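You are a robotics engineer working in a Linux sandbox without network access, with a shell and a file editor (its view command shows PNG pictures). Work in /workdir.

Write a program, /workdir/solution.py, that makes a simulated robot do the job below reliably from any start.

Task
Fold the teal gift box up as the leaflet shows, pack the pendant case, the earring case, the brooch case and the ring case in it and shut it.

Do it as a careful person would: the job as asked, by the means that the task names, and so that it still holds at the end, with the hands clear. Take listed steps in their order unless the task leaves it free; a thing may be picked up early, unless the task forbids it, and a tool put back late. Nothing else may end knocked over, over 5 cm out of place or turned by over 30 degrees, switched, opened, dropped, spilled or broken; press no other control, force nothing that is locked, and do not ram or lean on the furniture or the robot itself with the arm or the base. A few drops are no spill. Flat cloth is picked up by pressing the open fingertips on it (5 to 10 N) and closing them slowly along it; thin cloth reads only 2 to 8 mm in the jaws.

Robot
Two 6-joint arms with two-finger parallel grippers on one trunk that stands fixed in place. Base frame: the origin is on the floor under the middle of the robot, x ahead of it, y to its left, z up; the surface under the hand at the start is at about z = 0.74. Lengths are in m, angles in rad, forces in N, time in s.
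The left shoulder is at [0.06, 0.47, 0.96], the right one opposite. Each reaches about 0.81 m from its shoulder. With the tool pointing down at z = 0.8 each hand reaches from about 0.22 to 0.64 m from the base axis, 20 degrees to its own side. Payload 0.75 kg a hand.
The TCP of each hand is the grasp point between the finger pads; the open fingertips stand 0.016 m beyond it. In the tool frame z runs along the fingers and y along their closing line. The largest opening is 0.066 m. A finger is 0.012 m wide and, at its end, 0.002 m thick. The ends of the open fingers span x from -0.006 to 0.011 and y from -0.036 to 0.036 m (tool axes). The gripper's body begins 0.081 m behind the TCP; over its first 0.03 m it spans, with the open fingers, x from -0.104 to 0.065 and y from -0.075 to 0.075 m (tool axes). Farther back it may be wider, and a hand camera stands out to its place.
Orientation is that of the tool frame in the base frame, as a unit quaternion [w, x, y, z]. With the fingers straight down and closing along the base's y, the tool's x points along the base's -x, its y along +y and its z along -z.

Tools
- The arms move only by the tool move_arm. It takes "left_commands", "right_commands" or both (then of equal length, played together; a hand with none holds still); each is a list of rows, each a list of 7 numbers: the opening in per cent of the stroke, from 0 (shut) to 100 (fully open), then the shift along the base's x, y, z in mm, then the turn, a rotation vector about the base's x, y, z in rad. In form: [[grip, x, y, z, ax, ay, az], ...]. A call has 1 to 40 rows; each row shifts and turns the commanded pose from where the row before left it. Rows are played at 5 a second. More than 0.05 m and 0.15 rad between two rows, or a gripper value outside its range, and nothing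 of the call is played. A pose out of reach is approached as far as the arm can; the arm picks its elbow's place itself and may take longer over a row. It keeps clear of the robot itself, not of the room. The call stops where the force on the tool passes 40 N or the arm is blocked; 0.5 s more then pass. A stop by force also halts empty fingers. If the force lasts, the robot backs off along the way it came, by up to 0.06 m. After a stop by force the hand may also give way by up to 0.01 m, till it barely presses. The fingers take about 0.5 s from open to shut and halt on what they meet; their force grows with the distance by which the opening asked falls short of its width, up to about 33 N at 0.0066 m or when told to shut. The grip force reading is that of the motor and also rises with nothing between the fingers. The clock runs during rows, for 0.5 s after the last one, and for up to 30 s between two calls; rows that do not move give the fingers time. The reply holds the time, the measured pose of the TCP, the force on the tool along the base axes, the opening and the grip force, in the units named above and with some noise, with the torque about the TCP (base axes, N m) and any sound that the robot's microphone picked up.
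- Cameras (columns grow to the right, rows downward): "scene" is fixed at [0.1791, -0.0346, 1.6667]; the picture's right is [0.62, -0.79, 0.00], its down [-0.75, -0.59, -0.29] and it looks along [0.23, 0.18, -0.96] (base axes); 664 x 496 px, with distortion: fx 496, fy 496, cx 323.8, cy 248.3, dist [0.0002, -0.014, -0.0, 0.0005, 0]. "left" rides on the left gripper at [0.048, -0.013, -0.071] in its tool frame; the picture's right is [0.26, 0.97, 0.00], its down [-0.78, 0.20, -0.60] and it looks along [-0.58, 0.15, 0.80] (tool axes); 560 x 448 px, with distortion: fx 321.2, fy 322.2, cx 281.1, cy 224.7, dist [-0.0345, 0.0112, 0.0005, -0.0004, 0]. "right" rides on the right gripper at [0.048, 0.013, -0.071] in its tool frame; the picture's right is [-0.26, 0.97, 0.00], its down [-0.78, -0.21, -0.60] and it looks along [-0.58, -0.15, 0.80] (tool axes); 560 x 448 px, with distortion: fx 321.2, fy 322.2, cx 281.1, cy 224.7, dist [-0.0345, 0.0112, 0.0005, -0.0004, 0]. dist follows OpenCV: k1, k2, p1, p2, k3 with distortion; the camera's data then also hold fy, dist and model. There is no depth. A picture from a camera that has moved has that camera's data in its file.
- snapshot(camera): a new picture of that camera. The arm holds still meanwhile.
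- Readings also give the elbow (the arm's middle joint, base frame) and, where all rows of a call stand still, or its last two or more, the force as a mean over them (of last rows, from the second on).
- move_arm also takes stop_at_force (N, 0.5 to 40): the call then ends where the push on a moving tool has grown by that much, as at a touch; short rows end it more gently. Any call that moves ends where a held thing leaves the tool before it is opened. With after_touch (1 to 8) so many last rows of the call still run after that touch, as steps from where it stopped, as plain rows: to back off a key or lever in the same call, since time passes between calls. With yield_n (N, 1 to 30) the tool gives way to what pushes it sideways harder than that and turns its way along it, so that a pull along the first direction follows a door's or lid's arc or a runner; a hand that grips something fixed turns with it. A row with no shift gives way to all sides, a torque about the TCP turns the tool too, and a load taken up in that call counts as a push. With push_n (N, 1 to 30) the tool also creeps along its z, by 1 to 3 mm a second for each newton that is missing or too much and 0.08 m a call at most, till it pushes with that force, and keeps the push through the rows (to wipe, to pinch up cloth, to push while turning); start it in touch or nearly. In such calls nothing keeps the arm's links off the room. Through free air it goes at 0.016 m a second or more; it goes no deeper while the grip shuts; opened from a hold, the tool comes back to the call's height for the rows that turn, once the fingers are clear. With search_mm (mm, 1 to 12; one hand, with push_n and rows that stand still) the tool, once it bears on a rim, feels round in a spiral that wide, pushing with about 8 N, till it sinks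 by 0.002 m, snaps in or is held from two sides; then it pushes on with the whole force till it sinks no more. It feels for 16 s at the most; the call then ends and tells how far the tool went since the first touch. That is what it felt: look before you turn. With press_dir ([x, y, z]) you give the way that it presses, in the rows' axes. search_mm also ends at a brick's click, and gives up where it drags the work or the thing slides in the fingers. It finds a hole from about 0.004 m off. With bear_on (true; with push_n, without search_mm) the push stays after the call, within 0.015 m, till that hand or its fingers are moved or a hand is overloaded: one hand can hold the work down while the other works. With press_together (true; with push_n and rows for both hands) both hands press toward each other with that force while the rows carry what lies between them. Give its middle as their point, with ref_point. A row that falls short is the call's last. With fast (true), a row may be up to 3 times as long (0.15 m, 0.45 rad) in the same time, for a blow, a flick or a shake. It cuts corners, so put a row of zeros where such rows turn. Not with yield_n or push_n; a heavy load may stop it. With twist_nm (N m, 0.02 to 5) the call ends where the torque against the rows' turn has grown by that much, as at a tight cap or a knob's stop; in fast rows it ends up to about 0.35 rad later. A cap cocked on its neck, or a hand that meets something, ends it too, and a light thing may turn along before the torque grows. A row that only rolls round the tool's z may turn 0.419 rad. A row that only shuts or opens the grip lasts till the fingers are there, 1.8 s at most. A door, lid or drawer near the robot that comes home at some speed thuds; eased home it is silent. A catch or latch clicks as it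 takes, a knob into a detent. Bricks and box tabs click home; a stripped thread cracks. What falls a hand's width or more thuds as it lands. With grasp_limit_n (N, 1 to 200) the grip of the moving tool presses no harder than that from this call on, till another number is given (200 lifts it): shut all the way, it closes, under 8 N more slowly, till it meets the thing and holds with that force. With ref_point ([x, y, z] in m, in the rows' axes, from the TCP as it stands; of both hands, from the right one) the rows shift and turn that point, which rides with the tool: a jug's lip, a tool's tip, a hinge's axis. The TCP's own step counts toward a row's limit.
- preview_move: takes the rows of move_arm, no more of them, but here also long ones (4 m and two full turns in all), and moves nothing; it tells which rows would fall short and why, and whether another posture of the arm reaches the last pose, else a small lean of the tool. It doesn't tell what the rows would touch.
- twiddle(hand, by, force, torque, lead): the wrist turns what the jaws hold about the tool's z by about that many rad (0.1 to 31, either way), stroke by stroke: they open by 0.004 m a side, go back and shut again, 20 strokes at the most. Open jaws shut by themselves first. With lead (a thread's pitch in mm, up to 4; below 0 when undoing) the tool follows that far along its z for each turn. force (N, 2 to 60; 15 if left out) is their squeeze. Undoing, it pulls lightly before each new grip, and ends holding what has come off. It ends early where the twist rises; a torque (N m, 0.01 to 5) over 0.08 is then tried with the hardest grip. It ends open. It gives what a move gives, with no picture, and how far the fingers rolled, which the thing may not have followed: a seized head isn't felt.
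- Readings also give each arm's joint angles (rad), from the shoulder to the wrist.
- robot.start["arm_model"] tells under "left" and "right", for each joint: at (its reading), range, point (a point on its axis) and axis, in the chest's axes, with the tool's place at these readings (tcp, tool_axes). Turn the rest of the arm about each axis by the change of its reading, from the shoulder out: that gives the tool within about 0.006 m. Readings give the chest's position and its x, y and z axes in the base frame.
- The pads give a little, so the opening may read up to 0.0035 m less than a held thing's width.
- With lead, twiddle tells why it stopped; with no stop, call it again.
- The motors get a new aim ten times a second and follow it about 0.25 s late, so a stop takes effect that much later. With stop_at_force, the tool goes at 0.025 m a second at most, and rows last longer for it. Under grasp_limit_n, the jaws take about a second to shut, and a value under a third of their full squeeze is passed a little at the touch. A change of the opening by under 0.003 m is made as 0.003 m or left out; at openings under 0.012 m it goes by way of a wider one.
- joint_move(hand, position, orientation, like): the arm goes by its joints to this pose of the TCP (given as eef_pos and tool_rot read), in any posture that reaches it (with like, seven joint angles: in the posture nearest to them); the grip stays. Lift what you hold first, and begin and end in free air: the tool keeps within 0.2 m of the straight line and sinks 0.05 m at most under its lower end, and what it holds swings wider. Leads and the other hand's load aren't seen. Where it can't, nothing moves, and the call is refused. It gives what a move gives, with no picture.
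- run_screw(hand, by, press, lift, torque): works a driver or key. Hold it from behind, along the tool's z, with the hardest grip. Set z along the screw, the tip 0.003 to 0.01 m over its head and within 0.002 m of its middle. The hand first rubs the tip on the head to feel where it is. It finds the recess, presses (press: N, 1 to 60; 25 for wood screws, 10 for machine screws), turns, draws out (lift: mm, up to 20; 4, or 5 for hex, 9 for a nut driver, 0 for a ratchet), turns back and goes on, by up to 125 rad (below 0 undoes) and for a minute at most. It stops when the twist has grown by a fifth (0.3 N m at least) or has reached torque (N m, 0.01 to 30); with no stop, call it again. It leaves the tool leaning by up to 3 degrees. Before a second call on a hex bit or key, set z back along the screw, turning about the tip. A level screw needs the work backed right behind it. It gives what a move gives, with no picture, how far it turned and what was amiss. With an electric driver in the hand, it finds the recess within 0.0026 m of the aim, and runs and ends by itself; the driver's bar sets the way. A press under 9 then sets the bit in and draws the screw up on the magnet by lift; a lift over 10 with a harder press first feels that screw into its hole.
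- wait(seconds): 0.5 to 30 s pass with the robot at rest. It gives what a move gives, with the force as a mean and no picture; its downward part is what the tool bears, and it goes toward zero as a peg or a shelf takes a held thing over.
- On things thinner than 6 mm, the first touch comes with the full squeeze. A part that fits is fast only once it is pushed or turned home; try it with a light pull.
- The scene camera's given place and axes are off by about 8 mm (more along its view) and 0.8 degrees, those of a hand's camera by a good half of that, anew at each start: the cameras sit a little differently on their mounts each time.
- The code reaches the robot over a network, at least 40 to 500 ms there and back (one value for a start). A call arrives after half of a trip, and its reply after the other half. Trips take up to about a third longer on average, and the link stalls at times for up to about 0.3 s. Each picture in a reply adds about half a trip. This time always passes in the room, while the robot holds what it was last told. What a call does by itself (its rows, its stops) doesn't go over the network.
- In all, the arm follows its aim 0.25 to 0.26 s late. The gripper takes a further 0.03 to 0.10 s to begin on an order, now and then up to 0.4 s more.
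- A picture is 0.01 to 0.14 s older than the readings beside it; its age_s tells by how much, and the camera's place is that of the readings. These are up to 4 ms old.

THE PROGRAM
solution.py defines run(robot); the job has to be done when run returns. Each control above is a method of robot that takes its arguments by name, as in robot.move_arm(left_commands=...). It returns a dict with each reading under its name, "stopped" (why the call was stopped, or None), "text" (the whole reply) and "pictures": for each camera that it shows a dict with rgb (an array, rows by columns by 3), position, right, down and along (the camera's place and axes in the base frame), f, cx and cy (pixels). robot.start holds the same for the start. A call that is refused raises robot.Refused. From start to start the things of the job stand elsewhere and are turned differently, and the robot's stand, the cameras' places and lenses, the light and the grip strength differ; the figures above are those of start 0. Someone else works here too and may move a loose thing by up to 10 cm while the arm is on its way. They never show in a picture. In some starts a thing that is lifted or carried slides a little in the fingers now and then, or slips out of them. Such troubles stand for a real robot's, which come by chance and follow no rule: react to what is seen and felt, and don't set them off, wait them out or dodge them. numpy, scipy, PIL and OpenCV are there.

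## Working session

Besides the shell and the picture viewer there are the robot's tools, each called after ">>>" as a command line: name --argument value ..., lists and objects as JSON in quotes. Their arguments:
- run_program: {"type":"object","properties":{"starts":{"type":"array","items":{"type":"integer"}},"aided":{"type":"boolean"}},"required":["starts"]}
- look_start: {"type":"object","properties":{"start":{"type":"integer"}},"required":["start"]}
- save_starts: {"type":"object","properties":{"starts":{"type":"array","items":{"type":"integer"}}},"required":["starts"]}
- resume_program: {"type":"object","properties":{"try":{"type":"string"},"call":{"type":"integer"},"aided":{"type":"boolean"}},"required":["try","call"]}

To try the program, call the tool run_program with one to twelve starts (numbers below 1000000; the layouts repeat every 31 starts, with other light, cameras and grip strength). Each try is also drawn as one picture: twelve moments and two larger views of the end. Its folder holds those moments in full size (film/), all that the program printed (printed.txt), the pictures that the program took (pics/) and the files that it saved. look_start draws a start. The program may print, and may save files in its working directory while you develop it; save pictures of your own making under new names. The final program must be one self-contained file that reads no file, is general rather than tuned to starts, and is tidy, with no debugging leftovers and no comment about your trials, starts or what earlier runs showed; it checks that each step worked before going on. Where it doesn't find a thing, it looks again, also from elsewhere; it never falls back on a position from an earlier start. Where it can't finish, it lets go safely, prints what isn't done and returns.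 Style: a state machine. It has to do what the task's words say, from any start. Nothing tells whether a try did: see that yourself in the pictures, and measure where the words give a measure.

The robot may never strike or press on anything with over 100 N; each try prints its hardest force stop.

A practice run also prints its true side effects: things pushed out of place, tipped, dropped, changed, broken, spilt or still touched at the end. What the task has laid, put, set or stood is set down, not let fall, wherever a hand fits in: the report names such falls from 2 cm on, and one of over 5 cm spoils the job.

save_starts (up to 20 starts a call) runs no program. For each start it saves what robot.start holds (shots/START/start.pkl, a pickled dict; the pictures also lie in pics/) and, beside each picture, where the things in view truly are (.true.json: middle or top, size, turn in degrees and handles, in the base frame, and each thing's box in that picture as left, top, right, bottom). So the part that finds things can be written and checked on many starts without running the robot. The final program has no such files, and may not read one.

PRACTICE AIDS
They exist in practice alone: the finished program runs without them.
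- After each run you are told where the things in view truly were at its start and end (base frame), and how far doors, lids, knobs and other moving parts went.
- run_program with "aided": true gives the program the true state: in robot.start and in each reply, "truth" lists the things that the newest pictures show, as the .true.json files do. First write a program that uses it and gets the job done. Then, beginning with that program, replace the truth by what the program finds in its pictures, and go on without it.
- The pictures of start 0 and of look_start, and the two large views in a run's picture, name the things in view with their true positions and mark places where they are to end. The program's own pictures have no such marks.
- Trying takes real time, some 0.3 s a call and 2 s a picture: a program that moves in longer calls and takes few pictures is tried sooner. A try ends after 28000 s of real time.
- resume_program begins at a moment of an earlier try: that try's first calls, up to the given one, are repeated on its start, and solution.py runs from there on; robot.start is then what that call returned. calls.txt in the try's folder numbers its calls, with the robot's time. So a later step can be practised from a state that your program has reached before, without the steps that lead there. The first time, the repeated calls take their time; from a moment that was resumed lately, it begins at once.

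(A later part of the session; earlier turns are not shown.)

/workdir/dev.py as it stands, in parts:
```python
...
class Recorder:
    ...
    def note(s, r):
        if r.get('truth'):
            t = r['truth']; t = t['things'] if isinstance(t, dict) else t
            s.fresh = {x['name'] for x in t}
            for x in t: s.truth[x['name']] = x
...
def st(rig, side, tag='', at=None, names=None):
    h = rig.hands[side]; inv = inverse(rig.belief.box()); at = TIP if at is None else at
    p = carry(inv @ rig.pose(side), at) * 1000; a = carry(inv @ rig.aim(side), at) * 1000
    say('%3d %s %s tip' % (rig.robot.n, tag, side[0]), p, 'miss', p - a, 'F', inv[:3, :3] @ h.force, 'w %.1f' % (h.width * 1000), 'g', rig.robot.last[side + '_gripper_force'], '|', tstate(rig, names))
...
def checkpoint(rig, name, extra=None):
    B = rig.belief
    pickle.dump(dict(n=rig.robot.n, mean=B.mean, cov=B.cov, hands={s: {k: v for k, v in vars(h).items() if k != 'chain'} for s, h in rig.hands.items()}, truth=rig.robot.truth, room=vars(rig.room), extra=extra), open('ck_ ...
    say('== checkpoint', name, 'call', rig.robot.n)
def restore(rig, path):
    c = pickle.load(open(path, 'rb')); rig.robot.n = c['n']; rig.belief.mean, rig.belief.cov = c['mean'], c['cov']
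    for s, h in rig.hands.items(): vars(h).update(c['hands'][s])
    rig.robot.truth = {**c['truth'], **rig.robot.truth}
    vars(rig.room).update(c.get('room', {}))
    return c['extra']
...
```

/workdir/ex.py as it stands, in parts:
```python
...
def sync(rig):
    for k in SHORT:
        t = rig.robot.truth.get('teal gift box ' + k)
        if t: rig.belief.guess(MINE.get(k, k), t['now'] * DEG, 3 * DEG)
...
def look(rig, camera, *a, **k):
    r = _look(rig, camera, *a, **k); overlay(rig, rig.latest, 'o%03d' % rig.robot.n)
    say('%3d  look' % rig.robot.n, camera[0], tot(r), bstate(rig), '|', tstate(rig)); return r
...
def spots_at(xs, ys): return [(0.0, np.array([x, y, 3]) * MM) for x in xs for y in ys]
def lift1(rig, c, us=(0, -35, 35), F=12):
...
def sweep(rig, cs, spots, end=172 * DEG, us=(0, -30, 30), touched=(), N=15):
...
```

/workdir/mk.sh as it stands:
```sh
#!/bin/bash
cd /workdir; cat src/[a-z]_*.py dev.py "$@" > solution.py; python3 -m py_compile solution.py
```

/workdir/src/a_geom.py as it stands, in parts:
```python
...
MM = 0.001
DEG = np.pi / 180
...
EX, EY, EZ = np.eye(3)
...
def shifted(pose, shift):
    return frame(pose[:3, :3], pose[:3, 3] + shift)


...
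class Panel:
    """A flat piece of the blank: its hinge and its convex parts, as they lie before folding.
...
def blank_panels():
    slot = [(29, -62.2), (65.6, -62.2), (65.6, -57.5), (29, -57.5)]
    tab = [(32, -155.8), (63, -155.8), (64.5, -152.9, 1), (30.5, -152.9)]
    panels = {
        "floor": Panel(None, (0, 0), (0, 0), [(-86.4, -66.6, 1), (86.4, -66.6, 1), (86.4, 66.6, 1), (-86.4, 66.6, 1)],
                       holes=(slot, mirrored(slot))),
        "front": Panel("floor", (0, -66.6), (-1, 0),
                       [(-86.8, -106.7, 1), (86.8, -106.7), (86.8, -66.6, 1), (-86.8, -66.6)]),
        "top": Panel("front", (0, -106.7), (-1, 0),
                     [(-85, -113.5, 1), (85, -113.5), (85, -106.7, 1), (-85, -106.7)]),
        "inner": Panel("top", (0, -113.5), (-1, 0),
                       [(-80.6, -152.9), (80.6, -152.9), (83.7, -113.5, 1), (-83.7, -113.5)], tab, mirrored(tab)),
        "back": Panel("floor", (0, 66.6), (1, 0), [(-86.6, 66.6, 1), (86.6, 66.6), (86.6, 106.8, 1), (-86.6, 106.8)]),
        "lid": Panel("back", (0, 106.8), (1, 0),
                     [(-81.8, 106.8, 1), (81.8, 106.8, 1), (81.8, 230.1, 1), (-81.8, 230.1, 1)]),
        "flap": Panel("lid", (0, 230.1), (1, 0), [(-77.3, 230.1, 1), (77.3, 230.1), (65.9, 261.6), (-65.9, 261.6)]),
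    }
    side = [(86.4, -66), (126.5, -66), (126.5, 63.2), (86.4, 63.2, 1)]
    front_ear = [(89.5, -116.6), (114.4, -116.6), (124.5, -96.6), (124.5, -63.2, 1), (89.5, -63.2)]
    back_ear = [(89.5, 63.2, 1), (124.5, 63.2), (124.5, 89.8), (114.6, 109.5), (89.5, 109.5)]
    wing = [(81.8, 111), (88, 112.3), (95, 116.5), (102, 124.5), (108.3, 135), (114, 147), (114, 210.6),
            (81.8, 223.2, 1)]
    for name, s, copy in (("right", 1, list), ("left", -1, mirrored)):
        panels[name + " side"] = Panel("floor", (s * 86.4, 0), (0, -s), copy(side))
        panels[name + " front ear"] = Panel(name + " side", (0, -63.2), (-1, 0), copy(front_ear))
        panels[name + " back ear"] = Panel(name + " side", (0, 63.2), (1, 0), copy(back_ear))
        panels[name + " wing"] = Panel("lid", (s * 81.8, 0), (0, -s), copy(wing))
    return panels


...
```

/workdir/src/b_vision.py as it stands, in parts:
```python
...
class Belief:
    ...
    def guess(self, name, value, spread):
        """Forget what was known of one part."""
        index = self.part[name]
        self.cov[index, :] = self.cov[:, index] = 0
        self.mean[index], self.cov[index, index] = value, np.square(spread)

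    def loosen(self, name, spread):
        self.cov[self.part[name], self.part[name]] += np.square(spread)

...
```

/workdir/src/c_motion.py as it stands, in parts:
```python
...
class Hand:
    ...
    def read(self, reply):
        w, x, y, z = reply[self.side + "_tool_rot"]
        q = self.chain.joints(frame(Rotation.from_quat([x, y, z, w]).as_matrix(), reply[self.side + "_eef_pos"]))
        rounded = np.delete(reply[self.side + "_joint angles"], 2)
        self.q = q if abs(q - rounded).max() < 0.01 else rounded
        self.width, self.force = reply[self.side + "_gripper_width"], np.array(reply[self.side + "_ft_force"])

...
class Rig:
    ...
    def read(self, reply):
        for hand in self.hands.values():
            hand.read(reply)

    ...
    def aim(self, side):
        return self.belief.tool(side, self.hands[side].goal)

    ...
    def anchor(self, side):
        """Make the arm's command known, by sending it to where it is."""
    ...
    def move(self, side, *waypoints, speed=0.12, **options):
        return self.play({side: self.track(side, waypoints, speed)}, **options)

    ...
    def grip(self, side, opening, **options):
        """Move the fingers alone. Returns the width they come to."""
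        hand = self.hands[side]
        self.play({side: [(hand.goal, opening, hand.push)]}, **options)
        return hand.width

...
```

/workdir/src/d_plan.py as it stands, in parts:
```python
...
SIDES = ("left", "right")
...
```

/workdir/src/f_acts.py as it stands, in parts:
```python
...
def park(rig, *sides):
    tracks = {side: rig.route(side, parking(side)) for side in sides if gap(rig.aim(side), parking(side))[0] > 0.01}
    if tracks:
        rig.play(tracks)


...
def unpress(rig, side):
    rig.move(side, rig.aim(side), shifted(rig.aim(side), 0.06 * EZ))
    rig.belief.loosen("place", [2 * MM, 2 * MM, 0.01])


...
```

>>> resume_program --try "035_start14" --call 235 --aided true

```text
start 14: the program ran to its end; ended at 574 s after 19 calls; force stops 0; side effects: set box front is still touched; set box roll is still touched; set box inner is still touched; picture: runs/037_start14/film.png
truly, at the start (base frame, m): teal gift box middle [0.374, 0.113, 0.741], turned -55.0 degrees; pendant case middle [0.412, -0.235, 0.752], turned 6.0 degrees; teal gift box inside top [0.376, 0.114, 0.743], turned -55.0 degrees; earring case middle [0.494, -0.232, 0.752], turned -4.0 degrees; brooch case middle [0.409, -0.155, 0.752], turned -1.0 degrees; ring case middle [0.491, -0.152, 0.752], turned 10.0 degrees; order tray middle [0.451, -0.193, 0.744], turned 2.0 degrees; polishing cloth middle [0.458, -0.447, 0.756], its own corners [[0.374, -0.413, 0.741], [0.354, -0.495, 0.742], [0.524, -0.445, 0.741], [0.495, -0.322, 0.741]], 32% lying open; teal gift box front wall middle [0.303, 0.063, 0.741], turned to -0.0 degrees (shut 90.0, open 0.0); teal gift box wall top middle [0.284, 0.05, 0.741], turned to -0.0 degrees (shut 90.0, open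 0.0); teal gift box inner wall middle [0.265, 0.037, 0.741], turned to 0.0 degrees (shut 90.0, open 0.0); teal gift box left front ear middle [0.241, 0.15, 0.741], turned to -0.0 degrees (shut 90.0, open 0.0); teal gift box left side middle [0.313, 0.2, 0.741], turned to 0.0 degrees (shut 90.0, open 0.0); teal gift box right front ear middle [0.363, -0.025, 0.741], turned to -0.0 degrees (shut 90.0, open 0.0); teal gift box right side middle [0.435, 0.026, 0.741], turned to 0.0 degrees (shut 90.0, open 0.0); teal gift box back wall middle [0.445, 0.163, 0.741], turned to -0.0 degrees (shut 90.0, open 0.0)
truly, at the end (base frame, m): teal gift box middle [0.401, 0.063, 0.742], turned -27.0 degrees; pendant case middle [0.412, -0.235, 0.752], turned 6.0 degrees; teal gift box inside top [0.402, 0.064, 0.743], turned -27.0 degrees; earring case middle [0.494, -0.232, 0.752], turned -4.0 degrees; brooch case middle [0.409, -0.155, 0.752], turned -1.0 degrees; ring case middle [0.491, -0.152, 0.752], turned 10.0 degrees; teal gift box inner wall middle [0.374, 0.009, 0.763], turned to 98.6 degrees (shut 90.0, open 0.0); teal gift box front wall middle [0.371, 0.003, 0.762], turned to 89.6 degrees (shut 90.0, open 0.0); teal gift box wall top middle [0.373, 0.006, 0.782], turned to 82.0 degrees (shut 90.0, open 0.0); teal gift box right front ear middle [0.428, -0.022, 0.762], turned to 89.5 degrees (shut 90.0, open 0.0); teal gift box left side middle [0.323, 0.102, 0.762], turned to 88.5 degrees (shut 90.0, open 0.0); teal gift box right side middle [0.479, 0.024, 0.762], turned to 88.5 degrees (shut 90.0, open 0.0); teal gift box left back ear middle [0.373, 0.151, 0.762], turned to 80.8 degrees (shut 90.0, open 0.0); teal gift box right back ear middle [0.488, 0.094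, 0.762], turned to 81.1 degrees (shut 90.0, open 0.0); teal gift box back wall middle [0.44, 0.141, 0.742], turned to -0.0 degrees (shut 90.0, open 0.0); order tray middle [0.451, -0.193, 0.744], turned 2.0 degrees
truly, parts that move: teal gift box front wall turns from 90 (shut) to 0 (open) degrees: -0 at the start, -0 to 90.7 on the way, 89.6 at the end; teal gift box wall top turns from 90 (shut) to 0 (open) degrees: -0 at the start, -0 to 82 on the way, 82 at the end; teal gift box inner wall turns from 90 (shut) to 0 (open) degrees: 0 at the start, 0 to 121.7 on the way, 98.6 at the end; teal gift box left front ear turns from 90 (shut) to 0 (open) degrees: -0 at the start, -0 to -0 on the way, -0 at the end; teal gift box left side turns from 90 (shut) to 0 (open) degrees: 0 at the start, 0 to 88.5 on the way, 88.5 at the end; teal gift box right front ear turns from 90 (shut) to 0 (open) degrees: -0 at the start, -0 to 90 on the way, 89.5 at the end; teal gift box right side turns from 90 (shut) to 0 (open) degrees: 0 at the start, 0 to 88.5 on the way, 88.5 at the end; teal gift box back wall turns from 90 (shut) to 0 (open) degrees: -0 at the start, -0.6 to 0.2 on the way, -0 at the end
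```

```bash
cd /workdir; ./L 220 | tail -18
```

```text
/workdir/runs/037_start14/
238 limit 9 r tip [ -0.8 -66.8  10.4] miss [-0.1 -0.1 -0.5] F [ 1.3 10.5 -0. ] w 8.7 g 10.9 | box 402 62 742 y-27 t0 Ls 88 Rs 88 LF 82? RF 90 fr 90 top 63 in 117
[90.4, 63.0, 116.6] [1.1, 2.2, 23.6]
240 limit 7 r tip [ -0.7 -67.1  10.1] miss [-0.  -0.4 -0.9] F [ 1.4  6.8 -0.5] w 8.7 g 7.3 | box 402 62 742 y-27 t0 Ls 88 Rs 88 LF 82? RF 90 fr 90 top 66 in 114
[90.2, 66.3, 113.6] [1.7, 3.0, 21.6]
242 limit 5 r tip [ -0.8 -67.1   9.9] miss [-0.1 -0.5 -1.1] F [ 0.2  6.8 -1.1] w 8.7 g 7.3 | box 402 62 742 y-27 t0 Ls 88 Rs 88 LF 82? RF 90 fr 90 top 68 in 112
[90.1, 68.2, 111.8] [1.1, 2.9, 23.1]
   ! 244 wait  ['heard: click, click']
244 limit 3 r tip [ -1.1 -68.3  11.2] miss [-0.4 -1.6  0.3] F [ -1.6 -10.5  -2.7] w 9.2 g 5.0 | box 402 61 744 y-27 t1 Ls 88 Rs 88 LF 82? RF 90 fr 90 top 80 in 100
[89.6, 80.2, 100.3] [1.0, 3.7, 24.3]
246 limit 1 r tip [ -1.2 -68.1  11.5] miss [-0.5 -1.4  0.6] F [-0.2 -0.7 -2.3] w 9.2 g 2.9 | box 402 62 743 y-27 t1 Ls 88 Rs 88 LF 82? RF 90 fr 90 top 80 in 100
[89.6, 80.3, 100.3] [0.8, 3.3, 24.6]
248 11.5 r tip [ -0.9 -67.2  11.6] miss [-0.2 -0.5  0.7] F [0.9 6.  0.2] w 12.3 g 0.1 | box 401 62 742 y-27 t0 Ls 88 Rs 88 LF 82? RF 90 fr 90 top 80 in 98
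250 limit 7 r tip [ -0.9 -66.8  11.3] miss [-0.2 -0.2  0.4] F [0.7 1.1 0.4] w 8.7 g 19.4 | box 401 63 742 y-27 t0 Ls 88 Rs 88 LF 82? RF 90 fr 90 top 82 in 99
251 limit 12 r tip [ -0.9 -66.8  11.3] miss [-0.2 -0.2  0.4] F [-0.4  0.5 -0.8] w 8.7 g 18.7 | box 401 63 742 y-27 t0 Ls 88 Rs 88 LF 82? RF 90 fr 90 top 82 in 99
252 limit 20 r tip [ -0.9 -66.8  11.2] miss [-0.2 -0.2  0.3] F [ 0.2  0.8 -0. ] w 8.7 g 19.3 | box 401 63 742 y-27 t0 Ls 88 Rs 88 LF 82? RF 90 fr 90 top 82 in 99
253 limit 200 r tip [ -0.9 -66.8  11.2] miss [-0.2 -0.2  0.3] F [0.  0.4 0.8] w 8.7 g 19.0 | box 401 63 742 y-27 t0 Ls 88 Rs 88 LF 82? RF 90 fr 90 top 82 in 99
```

```bash
cd /workdir; python3 - <<'E'
s=open('src/a_geom.py').read()
s=s.replace('Panel("lid", (s * 81.8, 0), (0, -s), copy(wing))','Panel("lid", (s * 81.8, 179), (0, -s), copy(wing))')
open('src/a_geom.py','w').write(s)
import pickle
C=pickle.load(open('runs/037_start14/calls.pkl','rb')); print([ (k,v) for k,v in [c for c in C if c[0]==244][0][3].items() if not k.startswith(('left','right','chest','truth'))])
E
cat > e12.py <<'E'
def test(rig):
    restore(rig, '/workdir/runs/031_start14/ck_rolled.pkl'); rig.robot.n = 253; s = 'right'; B = rig.belief
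    if os.getcwd() == '/tmp/dry':
        c = [c for c in pickle.load(open('/workdir/runs/037_start14/calls.pkl', 'rb')) if c[0] == 253][0][3]; rig.read(c); rig.robot.note(c)
        for h in SIDES: rig.hands[h].goal = rig.hands[h].q
    else: rig.read(rig.robot.start)
    for h in SIDES: rig.hands[h].opening = 0.0; rig.anchor(h)
    rig.grip(s, 0.03); rig.move(s, shifted(rig.aim(s), 0.07 * EZ)); st(rig, s, 'up'); unpress(rig, 'left'); st(rig, s, 'off')
    for k, v in {'front': 89, 'top': 80, 'inner': 99, 'left side': 88, 'right side': 88, 'left front ear': 89, 'right front ear': 89}.items(): B.guess(k, v * DEG, 0.02)
    B.loosen('place', [4 * MM, 4 * MM, 0.02]); look(rig, s); look(rig, 'left'); checkpoint(rig, 'latched')
    for c, spots in (('left wing', spots_at((10, 50), (150, 180, 210))), ('right wing', spots_at((-10, -50), (150, 180, 210))), ('flap', spots_at((0, -30, 30), (120, 140)))):
        lift1(rig, c, us=(0, -15, 15)); sync(rig)
        sweep(rig, (c,), spots, end=170 * DEG, us=(0, -15, 15), N=12); checkpoint(rig, c.replace(' ', '_'))
    park(rig, 'left', 'right'); look(rig, 'scene')
E
./mk.sh ex.py e12.py;  python3 dry.py 14 100000 | grep -E "plan|Error|File|rows"
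```

```text
[('stopped', None), ('clock', 565.1), ('heard', 'click, click'), ('stops so far', '1, the hardest at 40 N')]
plan 0.1s ('left', [0.0, 0.0, 1.0], None, 0, [])
plan 2.8s ('left', [0.0, 0.559, 0.0, 1.0], array([ 53.1, 137.8,  16.5]), 5, array([326.9,  76.3, -77.3]))
plan 0.7s ('left', [0.0, 0.0, 1.0], None, 9, array([461.9,  46.3,  12.7]))
plan 2.7s ('left', [0.0, 0.559, 0.0, 1.0], array([-50.9, 213.6,  18.7]), 10, array([536.9,  31.3,  82.7]))
plan 0.1s ('left', [0.015, 0.0, 1.0], None, 0, [])
plan 3.0s ('right', [0.0, 0.384, -0.262, 1.0], array([  8.8, 111. ,  16.5]), 2, array([551.9,  61.3,  92.7]))
rows 774
```

```bash
cd /workdir && ls && wc -l src/*.py dev.py ex.py e12.py && cat e12.py
```

```text
L
__pycache__
an_fric.py
calib_arm.py
calib_shape.py
dev.py
dev0.py
dry.py
e1.py
e10.py
e11.py
e12.py
e2.py
e3.py
e4.py
e5.py
e6.py
e7.py
e8.py
e9.py
ex.py
kin.py
lay.py
lib.py
mk.sh
mont.py
pics
runs
shots
solution.py
src
src_old1
start0
t.py
t1.py
t10.py
t11.py
t12.py
t13.py
t14.py
t2.py
t3.py
t4.py
t5.py
t6.py
t7.py
t8.py
t9.py
tv.py
v
  295 src/a_geom.py
  335 src/b_vision.py
  193 src/c_motion.py
  247 src/d_plan.py
  149 src/e_strokes.py
  156 src/f_acts.py
   65 dev.py
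   82 ex.py
   14 e12.py
 1536 total
def test(rig):
    restore(rig, '/workdir/runs/031_start14/ck_rolled.pkl'); rig.robot.n = 253; s = 'right'; B = rig.belief
    if os.getcwd() == '/tmp/dry':
        c = [c for c in pickle.load(open('/workdir/runs/037_start14/calls.pkl', 'rb')) if c[0] == 253][0][3]; rig.read(c); rig.robot.note(c)
        for h in SIDES: rig.hands[h].goal = rig.hands[h].q
    else: rig.read(rig.robot.start)
    for h in SIDES: rig.hands[h].opening = 0.0; rig.anchor(h)
    rig.grip(s, 0.03); rig.move(s, shifted(rig.aim(s), 0.07 * EZ)); st(rig, s, 'up'); unpress(rig, 'left'); st(rig, s, 'off')
    for k, v in {'front': 89, 'top': 80, 'inner': 99, 'left side': 88, 'right side': 88, 'left front ear': 89, 'right front ear': 89}.items(): B.guess(k, v * DEG, 0.02)
    B.loosen('place', [4 * MM, 4 * MM, 0.02]); look(rig, s); look(rig, 'left'); checkpoint(rig, 'latched')
    for c, spots in (('left wing', spots_at((10, 50), (150, 180, 210))), ('right wing', spots_at((-10, -50), (150, 180, 210))), ('flap', spots_at((0, -30, 30), (120, 140)))):
        lift1(rig, c, us=(0, -15, 15)); sync(rig)
        sweep(rig, (c,), spots, end=170 * DEG, us=(0, -15, 15), N=12); checkpoint(rig, c.replace(' ', '_'))
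    park(rig, 'left', 'right'); look(rig, 'scene')
```

```bash
cd /workdir && cat src/a_geom.py src/c_motion.py
```

```text
from collections import namedtuple
from functools import partial
from itertools import combinations, product

import cv2
import numpy as np
from scipy.ndimage import binary_dilation, map_coordinates
from scipy.spatial import ConvexHull, cKDTree
from scipy.spatial.distance import cdist
from scipy.spatial.transform import Rotation

MM = 0.001
DEG = np.pi / 180
TABLE_Z = 0.74
EX, EY, EZ = np.eye(3)
DOWN = np.diag([-1.0, 1.0, -1.0])          # fingers straight down, closing along y


# ---------------------------------------------------------------- rigid frames

def unit(v):
    v = np.asarray(v, float)
    return v / np.linalg.norm(v, axis=-1, keepdims=True)


def turn(rotvec):
    return cv2.Rodrigues(np.asarray(rotvec, float))[0]


def rotvec_of(rot):
    return Rotation.from_matrix(rot).as_rotvec()


def frame(rot=None, pos=(0, 0, 0)):
    out = np.eye(4)
    if rot is not None:
        out[:3, :3] = rot
    out[:3, 3] = pos
    return out


def inverse(pose):
    return frame(pose[:3, :3].T, -pose[:3, :3].T @ pose[:3, 3])


def carry(pose, points):
    return np.asarray(points, float) @ pose[:3, :3].T + pose[:3, 3]


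def placed(place):
    """The frame of a thing on the table at (x, y, yaw), or of each of many."""
    place = np.asarray(place, float)
    out = np.zeros(place.shape[:-1] + (4, 4)) + frame(pos=(0, 0, TABLE_Z))
    out[..., :2, 3] = place[..., :2]
    out[..., 0, 0] = out[..., 1, 1] = np.cos(place[..., 2])
    out[..., 1, 0], out[..., 0, 1] = np.sin(place[..., 2]), -np.sin(place[..., 2])
    return out


def swing(point, rotvec):
    """The motion that turns about an axis through a point."""
    rot = turn(rotvec)
    return frame(rot, point - rot @ point)


def shifted(pose, shift):
    return frame(pose[:3, :3], pose[:3, 3] + shift)


def between(a, b, share):
    rot = turn(share * rotvec_of(b[:3, :3] @ a[:3, :3].T)) @ a[:3, :3]
    return frame(rot, a[:3, 3] + share * (b[:3, 3] - a[:3, 3]))


def gap(a, b):
    """Distance and angle from one pose to another."""
    return np.linalg.norm(b[:3, 3] - a[:3, 3]), np.linalg.norm(rotvec_of(b[:3, :3] @ a[:3, :3].T))


def wrap(angle):
    return (angle + np.pi) % (2 * np.pi) - np.pi


# ---------------------------------------------------------------- the arms

class Chain:
    """Kinematics of one arm, with the small errors that set it apart from its readings.

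    The errors are: six joint offsets, a shift of the shoulder, two link lengths and two sags.
    """

    ERRORS = np.array([0.03] * 6 + [0.003] * 3 + [0.001] * 2 + [0.0005] * 2)
    UPPER = np.array([0.05955, 0.0, 0.3])
    FORE, HAND = 0.3, 0.1998
    EASY = np.array([-3.054, -1.815, 0.4, -3.054, 0.15, -3.054])
    HIGH = np.array([3.054, 1.221, 3.106, 3.054, 2.199, 3.054])

    def __init__(self, side):
        self.sign = -1 if side == "left" else 1
        self.shoulder = np.array([0.06, -0.47 * self.sign, 0.96])

    def links(self, q, errors=None):
        """The tool's pose, the joints' axes and a point on each of them."""
        shoulder, upper, fore, s = self.shoulder, self.UPPER, self.FORE, self.sign
        if errors is not None:
            q = q + errors[:6]
            q[1:3] += errors[11:13] * self.weight_torques(q)
            shoulder, upper, fore = shoulder + errors[6:9], upper + errors[9] * EZ, fore + errors[10]
        waist = turn(s * q[0] * EZ)
        elbow = shoulder + waist @ turn(q[1] * EY) @ upper
        arm = waist @ turn((q[1] + q[2]) * EY)
        wrist = elbow + fore * arm[:, 2]
        rolled = arm @ turn(s * q[3] * EZ)
        tool = rolled @ turn(q[4] * EY) @ turn(s * q[5] * EZ)
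        axes = np.array([s * EZ, waist[:, 1], waist[:, 1], s * arm[:, 2], rolled[:, 1], s * tool[:, 2]])
        points = np.array([shoulder, shoulder, elbow, wrist, wrist, wrist])
        return frame(tool, wrist + self.HAND * tool[:, 2]), axes, points

    def pose(self, q, errors=None):
        return self.links(q, errors)[0]

    def weight_torques(self, q):
        """Roughly what the arm's own weight puts on shoulder and elbow, in N m."""
        upper = 0.05955 * np.cos(q[1]) + 0.3 * np.sin(q[1])
        slope = q[1] + q[2]
        hand = np.sin(slope) * np.cos(q[4]) + np.cos(slope) * np.sin(q[4]) * np.cos(q[3])
        elbow = 3.6 * np.sin(slope) + 0.58 * hand
        return np.array([21.2 * upper + elbow, elbow])

    def joints(self, pose, errors=None):
        """The joint readings at which the tool has this pose (or each of many); NaN where it is out of reach."""
        q, aim = self._solve(pose), pose
        for _ in range(3 if errors is not None else 0):
            if np.isfinite(q).all():
                aim = aim @ inverse(self.pose(q, errors)) @ pose
                q = self._solve(aim)
        return q

    def _solve(self, pose):
        x, y, z = np.moveaxis(pose[..., :3, 3] - self.HAND * pose[..., :3, 2] - self.shoulder, -1, 0)
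        upper, crank = np.linalg.norm(self.UPPER), np.arctan2(self.UPPER[0], self.UPPER[2])
        cos_bend = (x * x + y * y + z * z - upper ** 2 - self.FORE ** 2) / (2 * upper * self.FORE)
        bend, heading = np.arccos(np.where(abs(cos_bend) <= 1, cos_bend, np.nan)), np.arctan2(y, x)
        lean = np.arctan2(np.hypot(x, y), z) - np.arctan2(self.FORE * np.sin(bend), upper + self.FORE * cos_bend)
        cos, sin = (f(np.stack([heading, lean + bend]))[..., None] for f in (np.cos, np.sin))
        out = cos[0] * pose[..., 0, :3] + sin[0] * pose[..., 1, :3]
        across = cos[0] * pose[..., 1, :3] - sin[0] * pose[..., 0, :3]
        under, along = cos[1] * out - sin[1] * pose[..., 2, :3], sin[1] * out + cos[1] * pose[..., 2, :3]
        s = self.sign
        return np.stack([s * heading, lean - crank, bend + crank, s * np.arctan2(across[..., 2], under[..., 2]),
                         np.arccos(np.clip(along[..., 2], -1, 1)), s * np.arctan2(along[..., 1], -along[..., 0])], -1)

    def room(self, q):
        """How far a posture (or each of many) is from the joint limits, a stretched elbow and a straight wrist."""
        return np.nan_to_num(np.minimum(q - self.EASY, self.HIGH - q).min(axis=-1), nan=-1.0)


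STROKE = 0.066
TIP = np.array([4.0, 0.0, 16.0]) * MM      # the middle of the shut fingertips in the tool frame


def finger_hull(side, opening):
    """Corners of one finger in the tool frame; side is +1 or -1 along the closing line."""
    rings = [(16, -1, 9, 0, 2), (-36, -22, 21, 5, 23), (-58, -29, 32, 7, 26), (-75, -22, 24, 7, 26)]
    return np.array([(x * MM, side * (opening / 2 + y * MM), z * MM)
                     for z, x0, x1, y0, y1 in rings for x in (x0, x1) for y in (y0, y1)])


def block(x0, x1, y0, y1, z0, z1):
    return np.array([(x, y, z) for x in (x0, x1) for y in (y0, y1) for z in (z0, z1)]) * MM


PALM = [block(-35, 32, -76, 76, -110, -74), block(-32, 32, -30, 30, -200, -110),
        block(-106, -30, -24, 24, -135, -80), block(30, 66, -26, 26, -100, -62)]
PLATFORM = block(-100, 182, -600, 600, 700, 824)


# ---------------------------------------------------------------- the box
# Box frame: origin under the middle of the floor, x to the right side, y to the lid, z up.

CARD = 3.0 * MM


class Panel:
    """A flat piece of the blank: its hinge and its convex parts, as they lie before folding.

    A part is a list of corners in mm, anticlockwise. A third entry marks an edge that is not a cut.
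    """

    def __init__(self, parent, pivot, axis, *parts, holes=()):
        self.parent = parent
        self.pivot = np.array([pivot[0] * MM, pivot[1] * MM, CARD / 2])
        self.axis = np.array([axis[0], axis[1], 0.0])
        self.parts, self.holes = parts, holes


def mirrored(part):
    marks = [corner[2:] for corner in part]
    return [(-part[i][0], part[i][1], *marks[i - 1]) for i in reversed(range(len(part)))]


def blank_panels():
    slot = [(29, -62.2), (65.6, -62.2), (65.6, -57.5), (29, -57.5)]
    tab = [(32, -155.8), (63, -155.8), (64.5, -152.9, 1), (30.5, -152.9)]
    panels = {
        "floor": Panel(None, (0, 0), (0, 0), [(-86.4, -66.6, 1), (86.4, -66.6, 1), (86.4, 66.6, 1), (-86.4, 66.6, 1)],
                       holes=(slot, mirrored(slot))),
        "front": Panel("floor", (0, -66.6), (-1, 0),
                       [(-86.8, -106.7, 1), (86.8, -106.7), (86.8, -66.6, 1), (-86.8, -66.6)]),
        "top": Panel("front", (0, -106.7), (-1, 0),
                     [(-85, -113.5, 1), (85, -113.5), (85, -106.7, 1), (-85, -106.7)]),
        "inner": Panel("top", (0, -113.5), (-1, 0),
                       [(-80.6, -152.9), (80.6, -152.9), (83.7, -113.5, 1), (-83.7, -113.5)], tab, mirrored(tab)),
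        "back": Panel("floor", (0, 66.6), (1, 0), [(-86.6, 66.6, 1), (86.6, 66.6), (86.6, 106.8, 1), (-86.6, 106.8)]),
        "lid": Panel("back", (0, 106.8), (1, 0),
                     [(-81.8, 106.8, 1), (81.8, 106.8, 1), (81.8, 230.1, 1), (-81.8, 230.1, 1)]),
        "flap": Panel("lid", (0, 230.1), (1, 0), [(-77.3, 230.1, 1), (77.3, 230.1), (65.9, 261.6), (-65.9, 261.6)]),
    }
    side = [(86.4, -66), (126.5, -66), (126.5, 63.2), (86.4, 63.2, 1)]
    front_ear = [(89.5, -116.6), (114.4, -116.6), (124.5, -96.6), (124.5, -63.2, 1), (89.5, -63.2)]
    back_ear = [(89.5, 63.2, 1), (124.5, 63.2), (124.5, 89.8), (114.6, 109.5), (89.5, 109.5)]
    wing = [(81.8, 111), (88, 112.3), (95, 116.5), (102, 124.5), (108.3, 135), (114, 147), (114, 210.6),
            (81.8, 223.2, 1)]
    for name, s, copy in (("right", 1, list), ("left", -1, mirrored)):
        panels[name + " side"] = Panel("floor", (s * 86.4, 0), (0, -s), copy(side))
        panels[name + " front ear"] = Panel(name + " side", (0, -63.2), (-1, 0), copy(front_ear))
        panels[name + " back ear"] = Panel(name + " side", (0, 63.2), (1, 0), copy(back_ear))
        panels[name + " wing"] = Panel("lid", (s * 81.8, 179), (0, -s), copy(wing))
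    return panels


PANELS = blank_panels()
CREASES = [name for name in PANELS if name != "floor"]


def panel_frames(floor, angles):
    """For each panel, the motion from the flat blank to where it is now."""
    frames = {"floor": floor}
    for name in CREASES:
        panel = PANELS[name]
        frames[name] = frames[panel.parent] @ swing(panel.pivot, panel.axis * angles.get(name, 0.0))
    return frames


def hinged_on(name):
    """The creases between the floor and this panel."""
    return [] if name == "floor" else hinged_on(PANELS[name].parent) + [name]


class Solid:
    """A convex slab of the blank as half-spaces, with points along its edges."""

    def __init__(self, panel, part, hole=False):
        self.panel = panel
        self.corners = np.array([corner[:2] for corner in part]) * MM
        ahead = np.roll(self.corners, -1, axis=0) - self.corners
        out = unit(np.c_[ahead[:, 1], -ahead[:, 0], np.zeros(len(part))])
        self.normals = np.r_[[EZ, -EZ], out]
        self.offsets = np.r_[CARD + hole * 1e-4, 0.0, (out[:, :2] * self.corners).sum(axis=1)]
        self.teal = np.array([not hole] * 2 + [len(corner) > 2 for corner in part])
        self.vertices = np.array([(*corner, z) for z in (0, CARD) for corner in self.corners])
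        points, tangents = [], []
        for start, step in zip(self.corners, ahead):
            length = np.linalg.norm(step)
            count = int((length - 3 * MM) / (4 * MM))
            for share in 0.5 + (np.arange(count) - (count - 1) / 2) * 4 * MM / length:
                for z in (CARD,) if hole else (0.0, CARD):
                    points.append((*(start + share * step), z))
                    tangents.append((*(step / length), 0.0))
        self.points, self.tangents = np.reshape(points, (-1, 3)), np.reshape(tangents, (-1, 3))
        spans = zip(self.corners.min(axis=0), self.corners.max(axis=0))
        grid = np.array([(*spot, 0) for spot in product(*(np.arange(low, high, 9 * MM)[1:] for low, high in spans))])
        grid = grid.reshape(-1, 3)
        within = grid[(grid @ self.normals.T <= self.offsets).all(axis=1)]
        self.cloud = np.r_[within, self.points[::4], self.vertices[:len(part)]] + CARD / 2 * EZ


SOLIDS = ([Solid(name, part) for name, panel in PANELS.items() for part in panel.parts]
          + [Solid("floor", part, hole=True) for part in PANELS["floor"].holes])
OUTLINE_ENDS = np.cumsum([len(solid.corners) for solid in SOLIDS])[:-1]


def cast(frames, origin, rays):
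    """For each ray: the depth of the first hit on the blank, and whether that spot is teal."""
    depth, teal = np.full(len(rays), np.inf), np.zeros(len(rays), bool)
    for solid in SOLIDS:
        pose = frames[solid.panel]
        normals = solid.normals @ pose[:3, :3].T
        slope = rays @ normals.T
        reach = (solid.offsets + normals @ (pose[:3, 3] - origin)) / np.where(abs(slope) < 1e-9, 1e-9, slope)
        entry = np.where(slope <= -1e-9, reach, -np.inf)
        first = entry.max(axis=1)
        hit = (first < np.where(slope > -1e-9, reach, np.inf).min(axis=1)) & (first > 0) & (first < depth)
        depth[hit], teal[hit] = first[hit], solid.teal[entry[hit].argmax(axis=1)]
    return depth, teal


# ---------------------------------------------------------------- moving and looking

class Trouble(Exception):
    """Something went wrong that the current step cannot put right."""


def tool_pose(point, along, across, at=TIP):
    """The pose that puts the tool's point `at` here, fingers along one direction and closing along another."""
    z = unit(along)
    y = unit(np.asarray(across, float) - z * (z @ across))
    rot = np.c_[np.cross(y, z), y, z]
    return frame(rot, np.asarray(point, float) - rot @ at)


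def lean_and_spin(pose):
    """An orientation as a spin about the vertical from DOWN, and then a lean (a rotation vector)."""
    axis = np.cross(-EZ, pose[:3, 2])
    lean = axis / max(np.linalg.norm(axis), 1e-9) * np.arccos(np.clip(-pose[2, 2], -1, 1))
    spun = turn(-lean) @ pose[:3, :3] @ DOWN
    return lean, np.arctan2(spun[1, 0], spun[0, 0])


NO_PUSH = np.zeros(3)
Key = namedtuple("Key", "pose opening push angles", defaults=(NO_PUSH, None))


class Hand:
    """One arm: its readings, and the lead its command needs to overcome the joints' sag and friction."""

    PLAY = np.array([2.5, 10.0, 7.0, 3.0, 5.0, 4.0]) * 1e-3
    STIFFNESS = np.array([175.0, 320.0, 480.0, 80.0, 200.0, 50.0])

    def __init__(self, side, chain):
        self.side, self.chain = side, chain
        self.q = self.goal = self.command = self.force = None
        self.width = self.opening = STROKE
        self.heading, self.push = np.zeros(6), NO_PUSH
        self.trims = np.zeros((2, 6))

    def read(self, reply):
        w, x, y, z = reply[self.side + "_tool_rot"]
        q = self.chain.joints(frame(Rotation.from_quat([x, y, z, w]).as_matrix(), reply[self.side + "_eef_pos"]))
        rounded = np.delete(reply[self.side + "_joint angles"], 2)
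        self.q = q if abs(q - rounded).max() < 0.01 else rounded
        self.width, self.force = reply[self.side + "_gripper_width"], np.array(reply[self.side + "_ft_force"])

    def lead(self):
        load = self.chain.weight_torques(self.goal)[0] * 1e-3
        sag = np.array([0, -3e-3 - 2.8 * load, -5.5e-3, 0, 0, 0])
        trim = self.trims[0] + (self.heading + 1) / 2 * (self.trims[1] - self.trims[0])
        tool, axes, points = self.chain.links(self.goal)
        bent = np.cross(axes, carry(tool, TIP) - points) @ self.push / self.STIFFNESS
        return sag + self.heading * (self.PLAY + (0, 1.3 * load, 0, 0, 0, 0)) + trim + bent

    def row(self, goal, opening, push=NO_PUSH):
        """The row of move_arm that takes the joints to this goal, the fingertips pushing with this force."""
        self.heading = np.clip(self.heading + (goal - self.goal) / 0.002, -1, 1)
        self.goal, self.opening, self.push, before = goal, opening, push, self.command
        self.command = self.chain.pose(goal + self.lead())
        return [float(v) for v in (np.clip(100 * opening / STROKE, 0, 100), *(self.command - before)[:3, 3] / MM,
                                   *rotvec_of(self.command[:3, :3] @ before[:3, :3].T))]

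    def learn(self):
        """After a free move: put the miss of each joint down to its friction, and head for the goal."""
        miss = self.goal - self.q
        for way, trim in zip((-1, 1), self.trims):
            trim += np.where(self.heading * way > 0.9, np.clip(miss, -0.012, 0.012), 0)
        self.trims = np.clip(self.trims, -0.025, 0.025)
        self.heading = np.where(abs(miss) > 0.0008, np.sign(miss), self.heading)


class Rig:
    """Both arms and the cameras. Poses here are true ones, as far as the belief knows the arms' errors."""

    ROW_SHIFT, ROW_TURN = 0.025, 0.095

    def __init__(self, robot):
        self.robot, self.belief, self.room = robot, Belief(), Room()
        self.hands = {side: Hand(side, chain) for side, chain in self.belief.chains.items()}
        self.read(robot.start)

    def read(self, reply):
        for hand in self.hands.values():
            hand.read(reply)

    def pose(self, side):
        return self.belief.tool(side, self.hands[side].q)

    def aim(self, side):
        return self.belief.tool(side, self.hands[side].goal)

    def solve(self, side, pose):
        return self.hands[side].chain.joints(pose, self.belief[side])

    def anchor(self, side):
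        """Make the arm's command known, by sending it to where it is."""
        hand = self.hands[side]
        hand.goal, hand.heading, hand.push = hand.q, np.zeros(6), NO_PUSH
        hand.command = hand.chain.pose(hand.goal + hand.lead())
        x, y, z, w = Rotation.from_matrix(hand.command[:3, :3]).as_quat().tolist()
        self.read(self.robot.joint_move(hand=side, position=hand.command[:3, 3].tolist(), orientation=[w, x, y, z],
                                        like=np.insert(hand.q, 2, 0).tolist()))

    def play(self, tracks, **options):
        """Play lists of (joints, opening, push), one entry a row. Returns why it was stopped, if it was."""
        length = max(len(track) for track in tracks.values())
        for first in range(0, length, 40):
            rows = {side + "_commands": [self.hands[side].row(*track[min(i, len(track) - 1)])
                                         for i in range(first, min(first + 40, length))]
                    for side, track in tracks.items()}
            reply = self.robot.move_arm(**rows, **options)
            self.read(reply)
            if reply["stopped"] or "out of reach" in reply["text"]:
                for side in tracks:
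                    self.anchor(side)
                return reply["stopped"] or "out of reach"
        return None

    def track(self, side, waypoints, speed=0.12, start=None):
        """Rows along straight lines through poses or keys."""
        hand, step, rows = self.hands[side], min(0.2 * speed, self.ROW_SHIFT), []
        last = start or Key(self.aim(side), hand.opening, hand.push)
        for waypoint in waypoints:
            key = waypoint if isinstance(waypoint, Key) else Key(waypoint, last.opening)
            distance, angle = gap(last.pose, key.pose)
            count = int(np.ceil(max(distance / step, angle / min(8 * step, self.ROW_TURN), key.opening != last.opening,
                                    np.linalg.norm(key.push - last.push) / 3) - 1e-3))
            for share in np.arange(1, count + 1) / max(count, 1):
                q = self.solve(side, between(last.pose, key.pose, share))
                if hand.chain.room(q) < -0.1:
                    raise Trouble(f"the {side} hand cannot reach {key.pose[:3, 3].round(3)}")
                rows.append((q, last.opening + share * (key.opening - last.opening),
                             last.push + share * (key.push - last.push)))
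            last = key
        return rows

    def move(self, side, *waypoints, speed=0.12, **options):
        return self.play({side: self.track(side, waypoints, speed)}, **options)

    def glide(self, side, start, end):
        """Joints along a straight line between two poses, the hand spinning the way that its wrist allows."""
        (lean_a, spin_a), (lean_b, spin_b) = lean_and_spin(start), lean_and_spin(end)
        for spin in sorted(wrap(spin_b - spin_a) + np.array([0, -2, 2]) * np.pi, key=abs):
            angle = np.hypot(spin, np.linalg.norm(lean_b - lean_a))
            count = int(max(gap(start, end)[0] / self.ROW_SHIFT, angle / self.ROW_TURN)) + 1
            path = [self.solve(side, frame(turn(lean_a + share * (lean_b - lean_a)) @ turn((spin_a + share * spin) * EZ)
                                           @ DOWN, start[:3, 3] + share * (end - start)[:3, 3]))
                    for share in np.linspace(0, 1, count + 1)]
            if min(map(self.hands[side].chain.room, path)) > -0.1 and abs(np.diff(path, axis=0)).max() < 0.6:
                return path[1:]
        return None

    def route(self, side, pose, opening=None, height=0.10, approach=(0, 0, 0)):
        """Rows that rise, cross over at a safe height and come down to a pose."""
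        hand, over = self.hands[side], shifted(pose, -np.asarray(approach))
        opening = hand.opening if opening is None else opening
        start, end = (shifted(p, EZ * max(0, TABLE_Z + height - p[2, 3])) for p in (self.aim(side), over))
        path = self.glide(side, start, end)
        if path is None:
            middle = hand.chain.pose(np.array([hand.goal[0], 0.2, 1.5, 0, np.pi - 1.7, 0]))
            legs = self.glide(side, start, middle), self.glide(side, middle, end)
            if None in legs:
                raise Trouble(f"the {side} hand finds no way to {pose[:3, 3].round(3)}")
            path = legs[0] + legs[1]
        return (self.track(side, [start]) + [(q, opening) for q in path]
                + self.track(side, [over, pose], start=Key(end, opening)))

    def travel(self, side, pose, opening=None, **way):
        stopped = self.play({side: self.route(side, pose, opening, **way)})
        if stopped:
            raise Trouble(f"the {side} arm was stopped on its way: {stopped}")

    def settle(self, side, tolerance=0.7 * MM, tries=3):
        """In free air: correct what friction has left between the tool and its aim."""
        hand = self.hands[side]
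        for _ in range(tries):
            if gap(self.pose(side), self.aim(side))[0] < tolerance:
                break
            hand.learn()
            self.play({side: [(hand.goal, hand.opening)]})

    def grip(self, side, opening, **options):
        """Move the fingers alone. Returns the width they come to."""
        hand = self.hands[side]
        self.play({side: [(hand.goal, opening, hand.push)]}, **options)
        return hand.width

    def picture(self, camera, reply=None):
        reply = reply or self.robot.snapshot(camera=camera)
        return Picture(camera, reply["pictures"][camera], {side: hand.q for side, hand in self.hands.items()},
                       {side: hand.width for side, hand in self.hands.items()})
```

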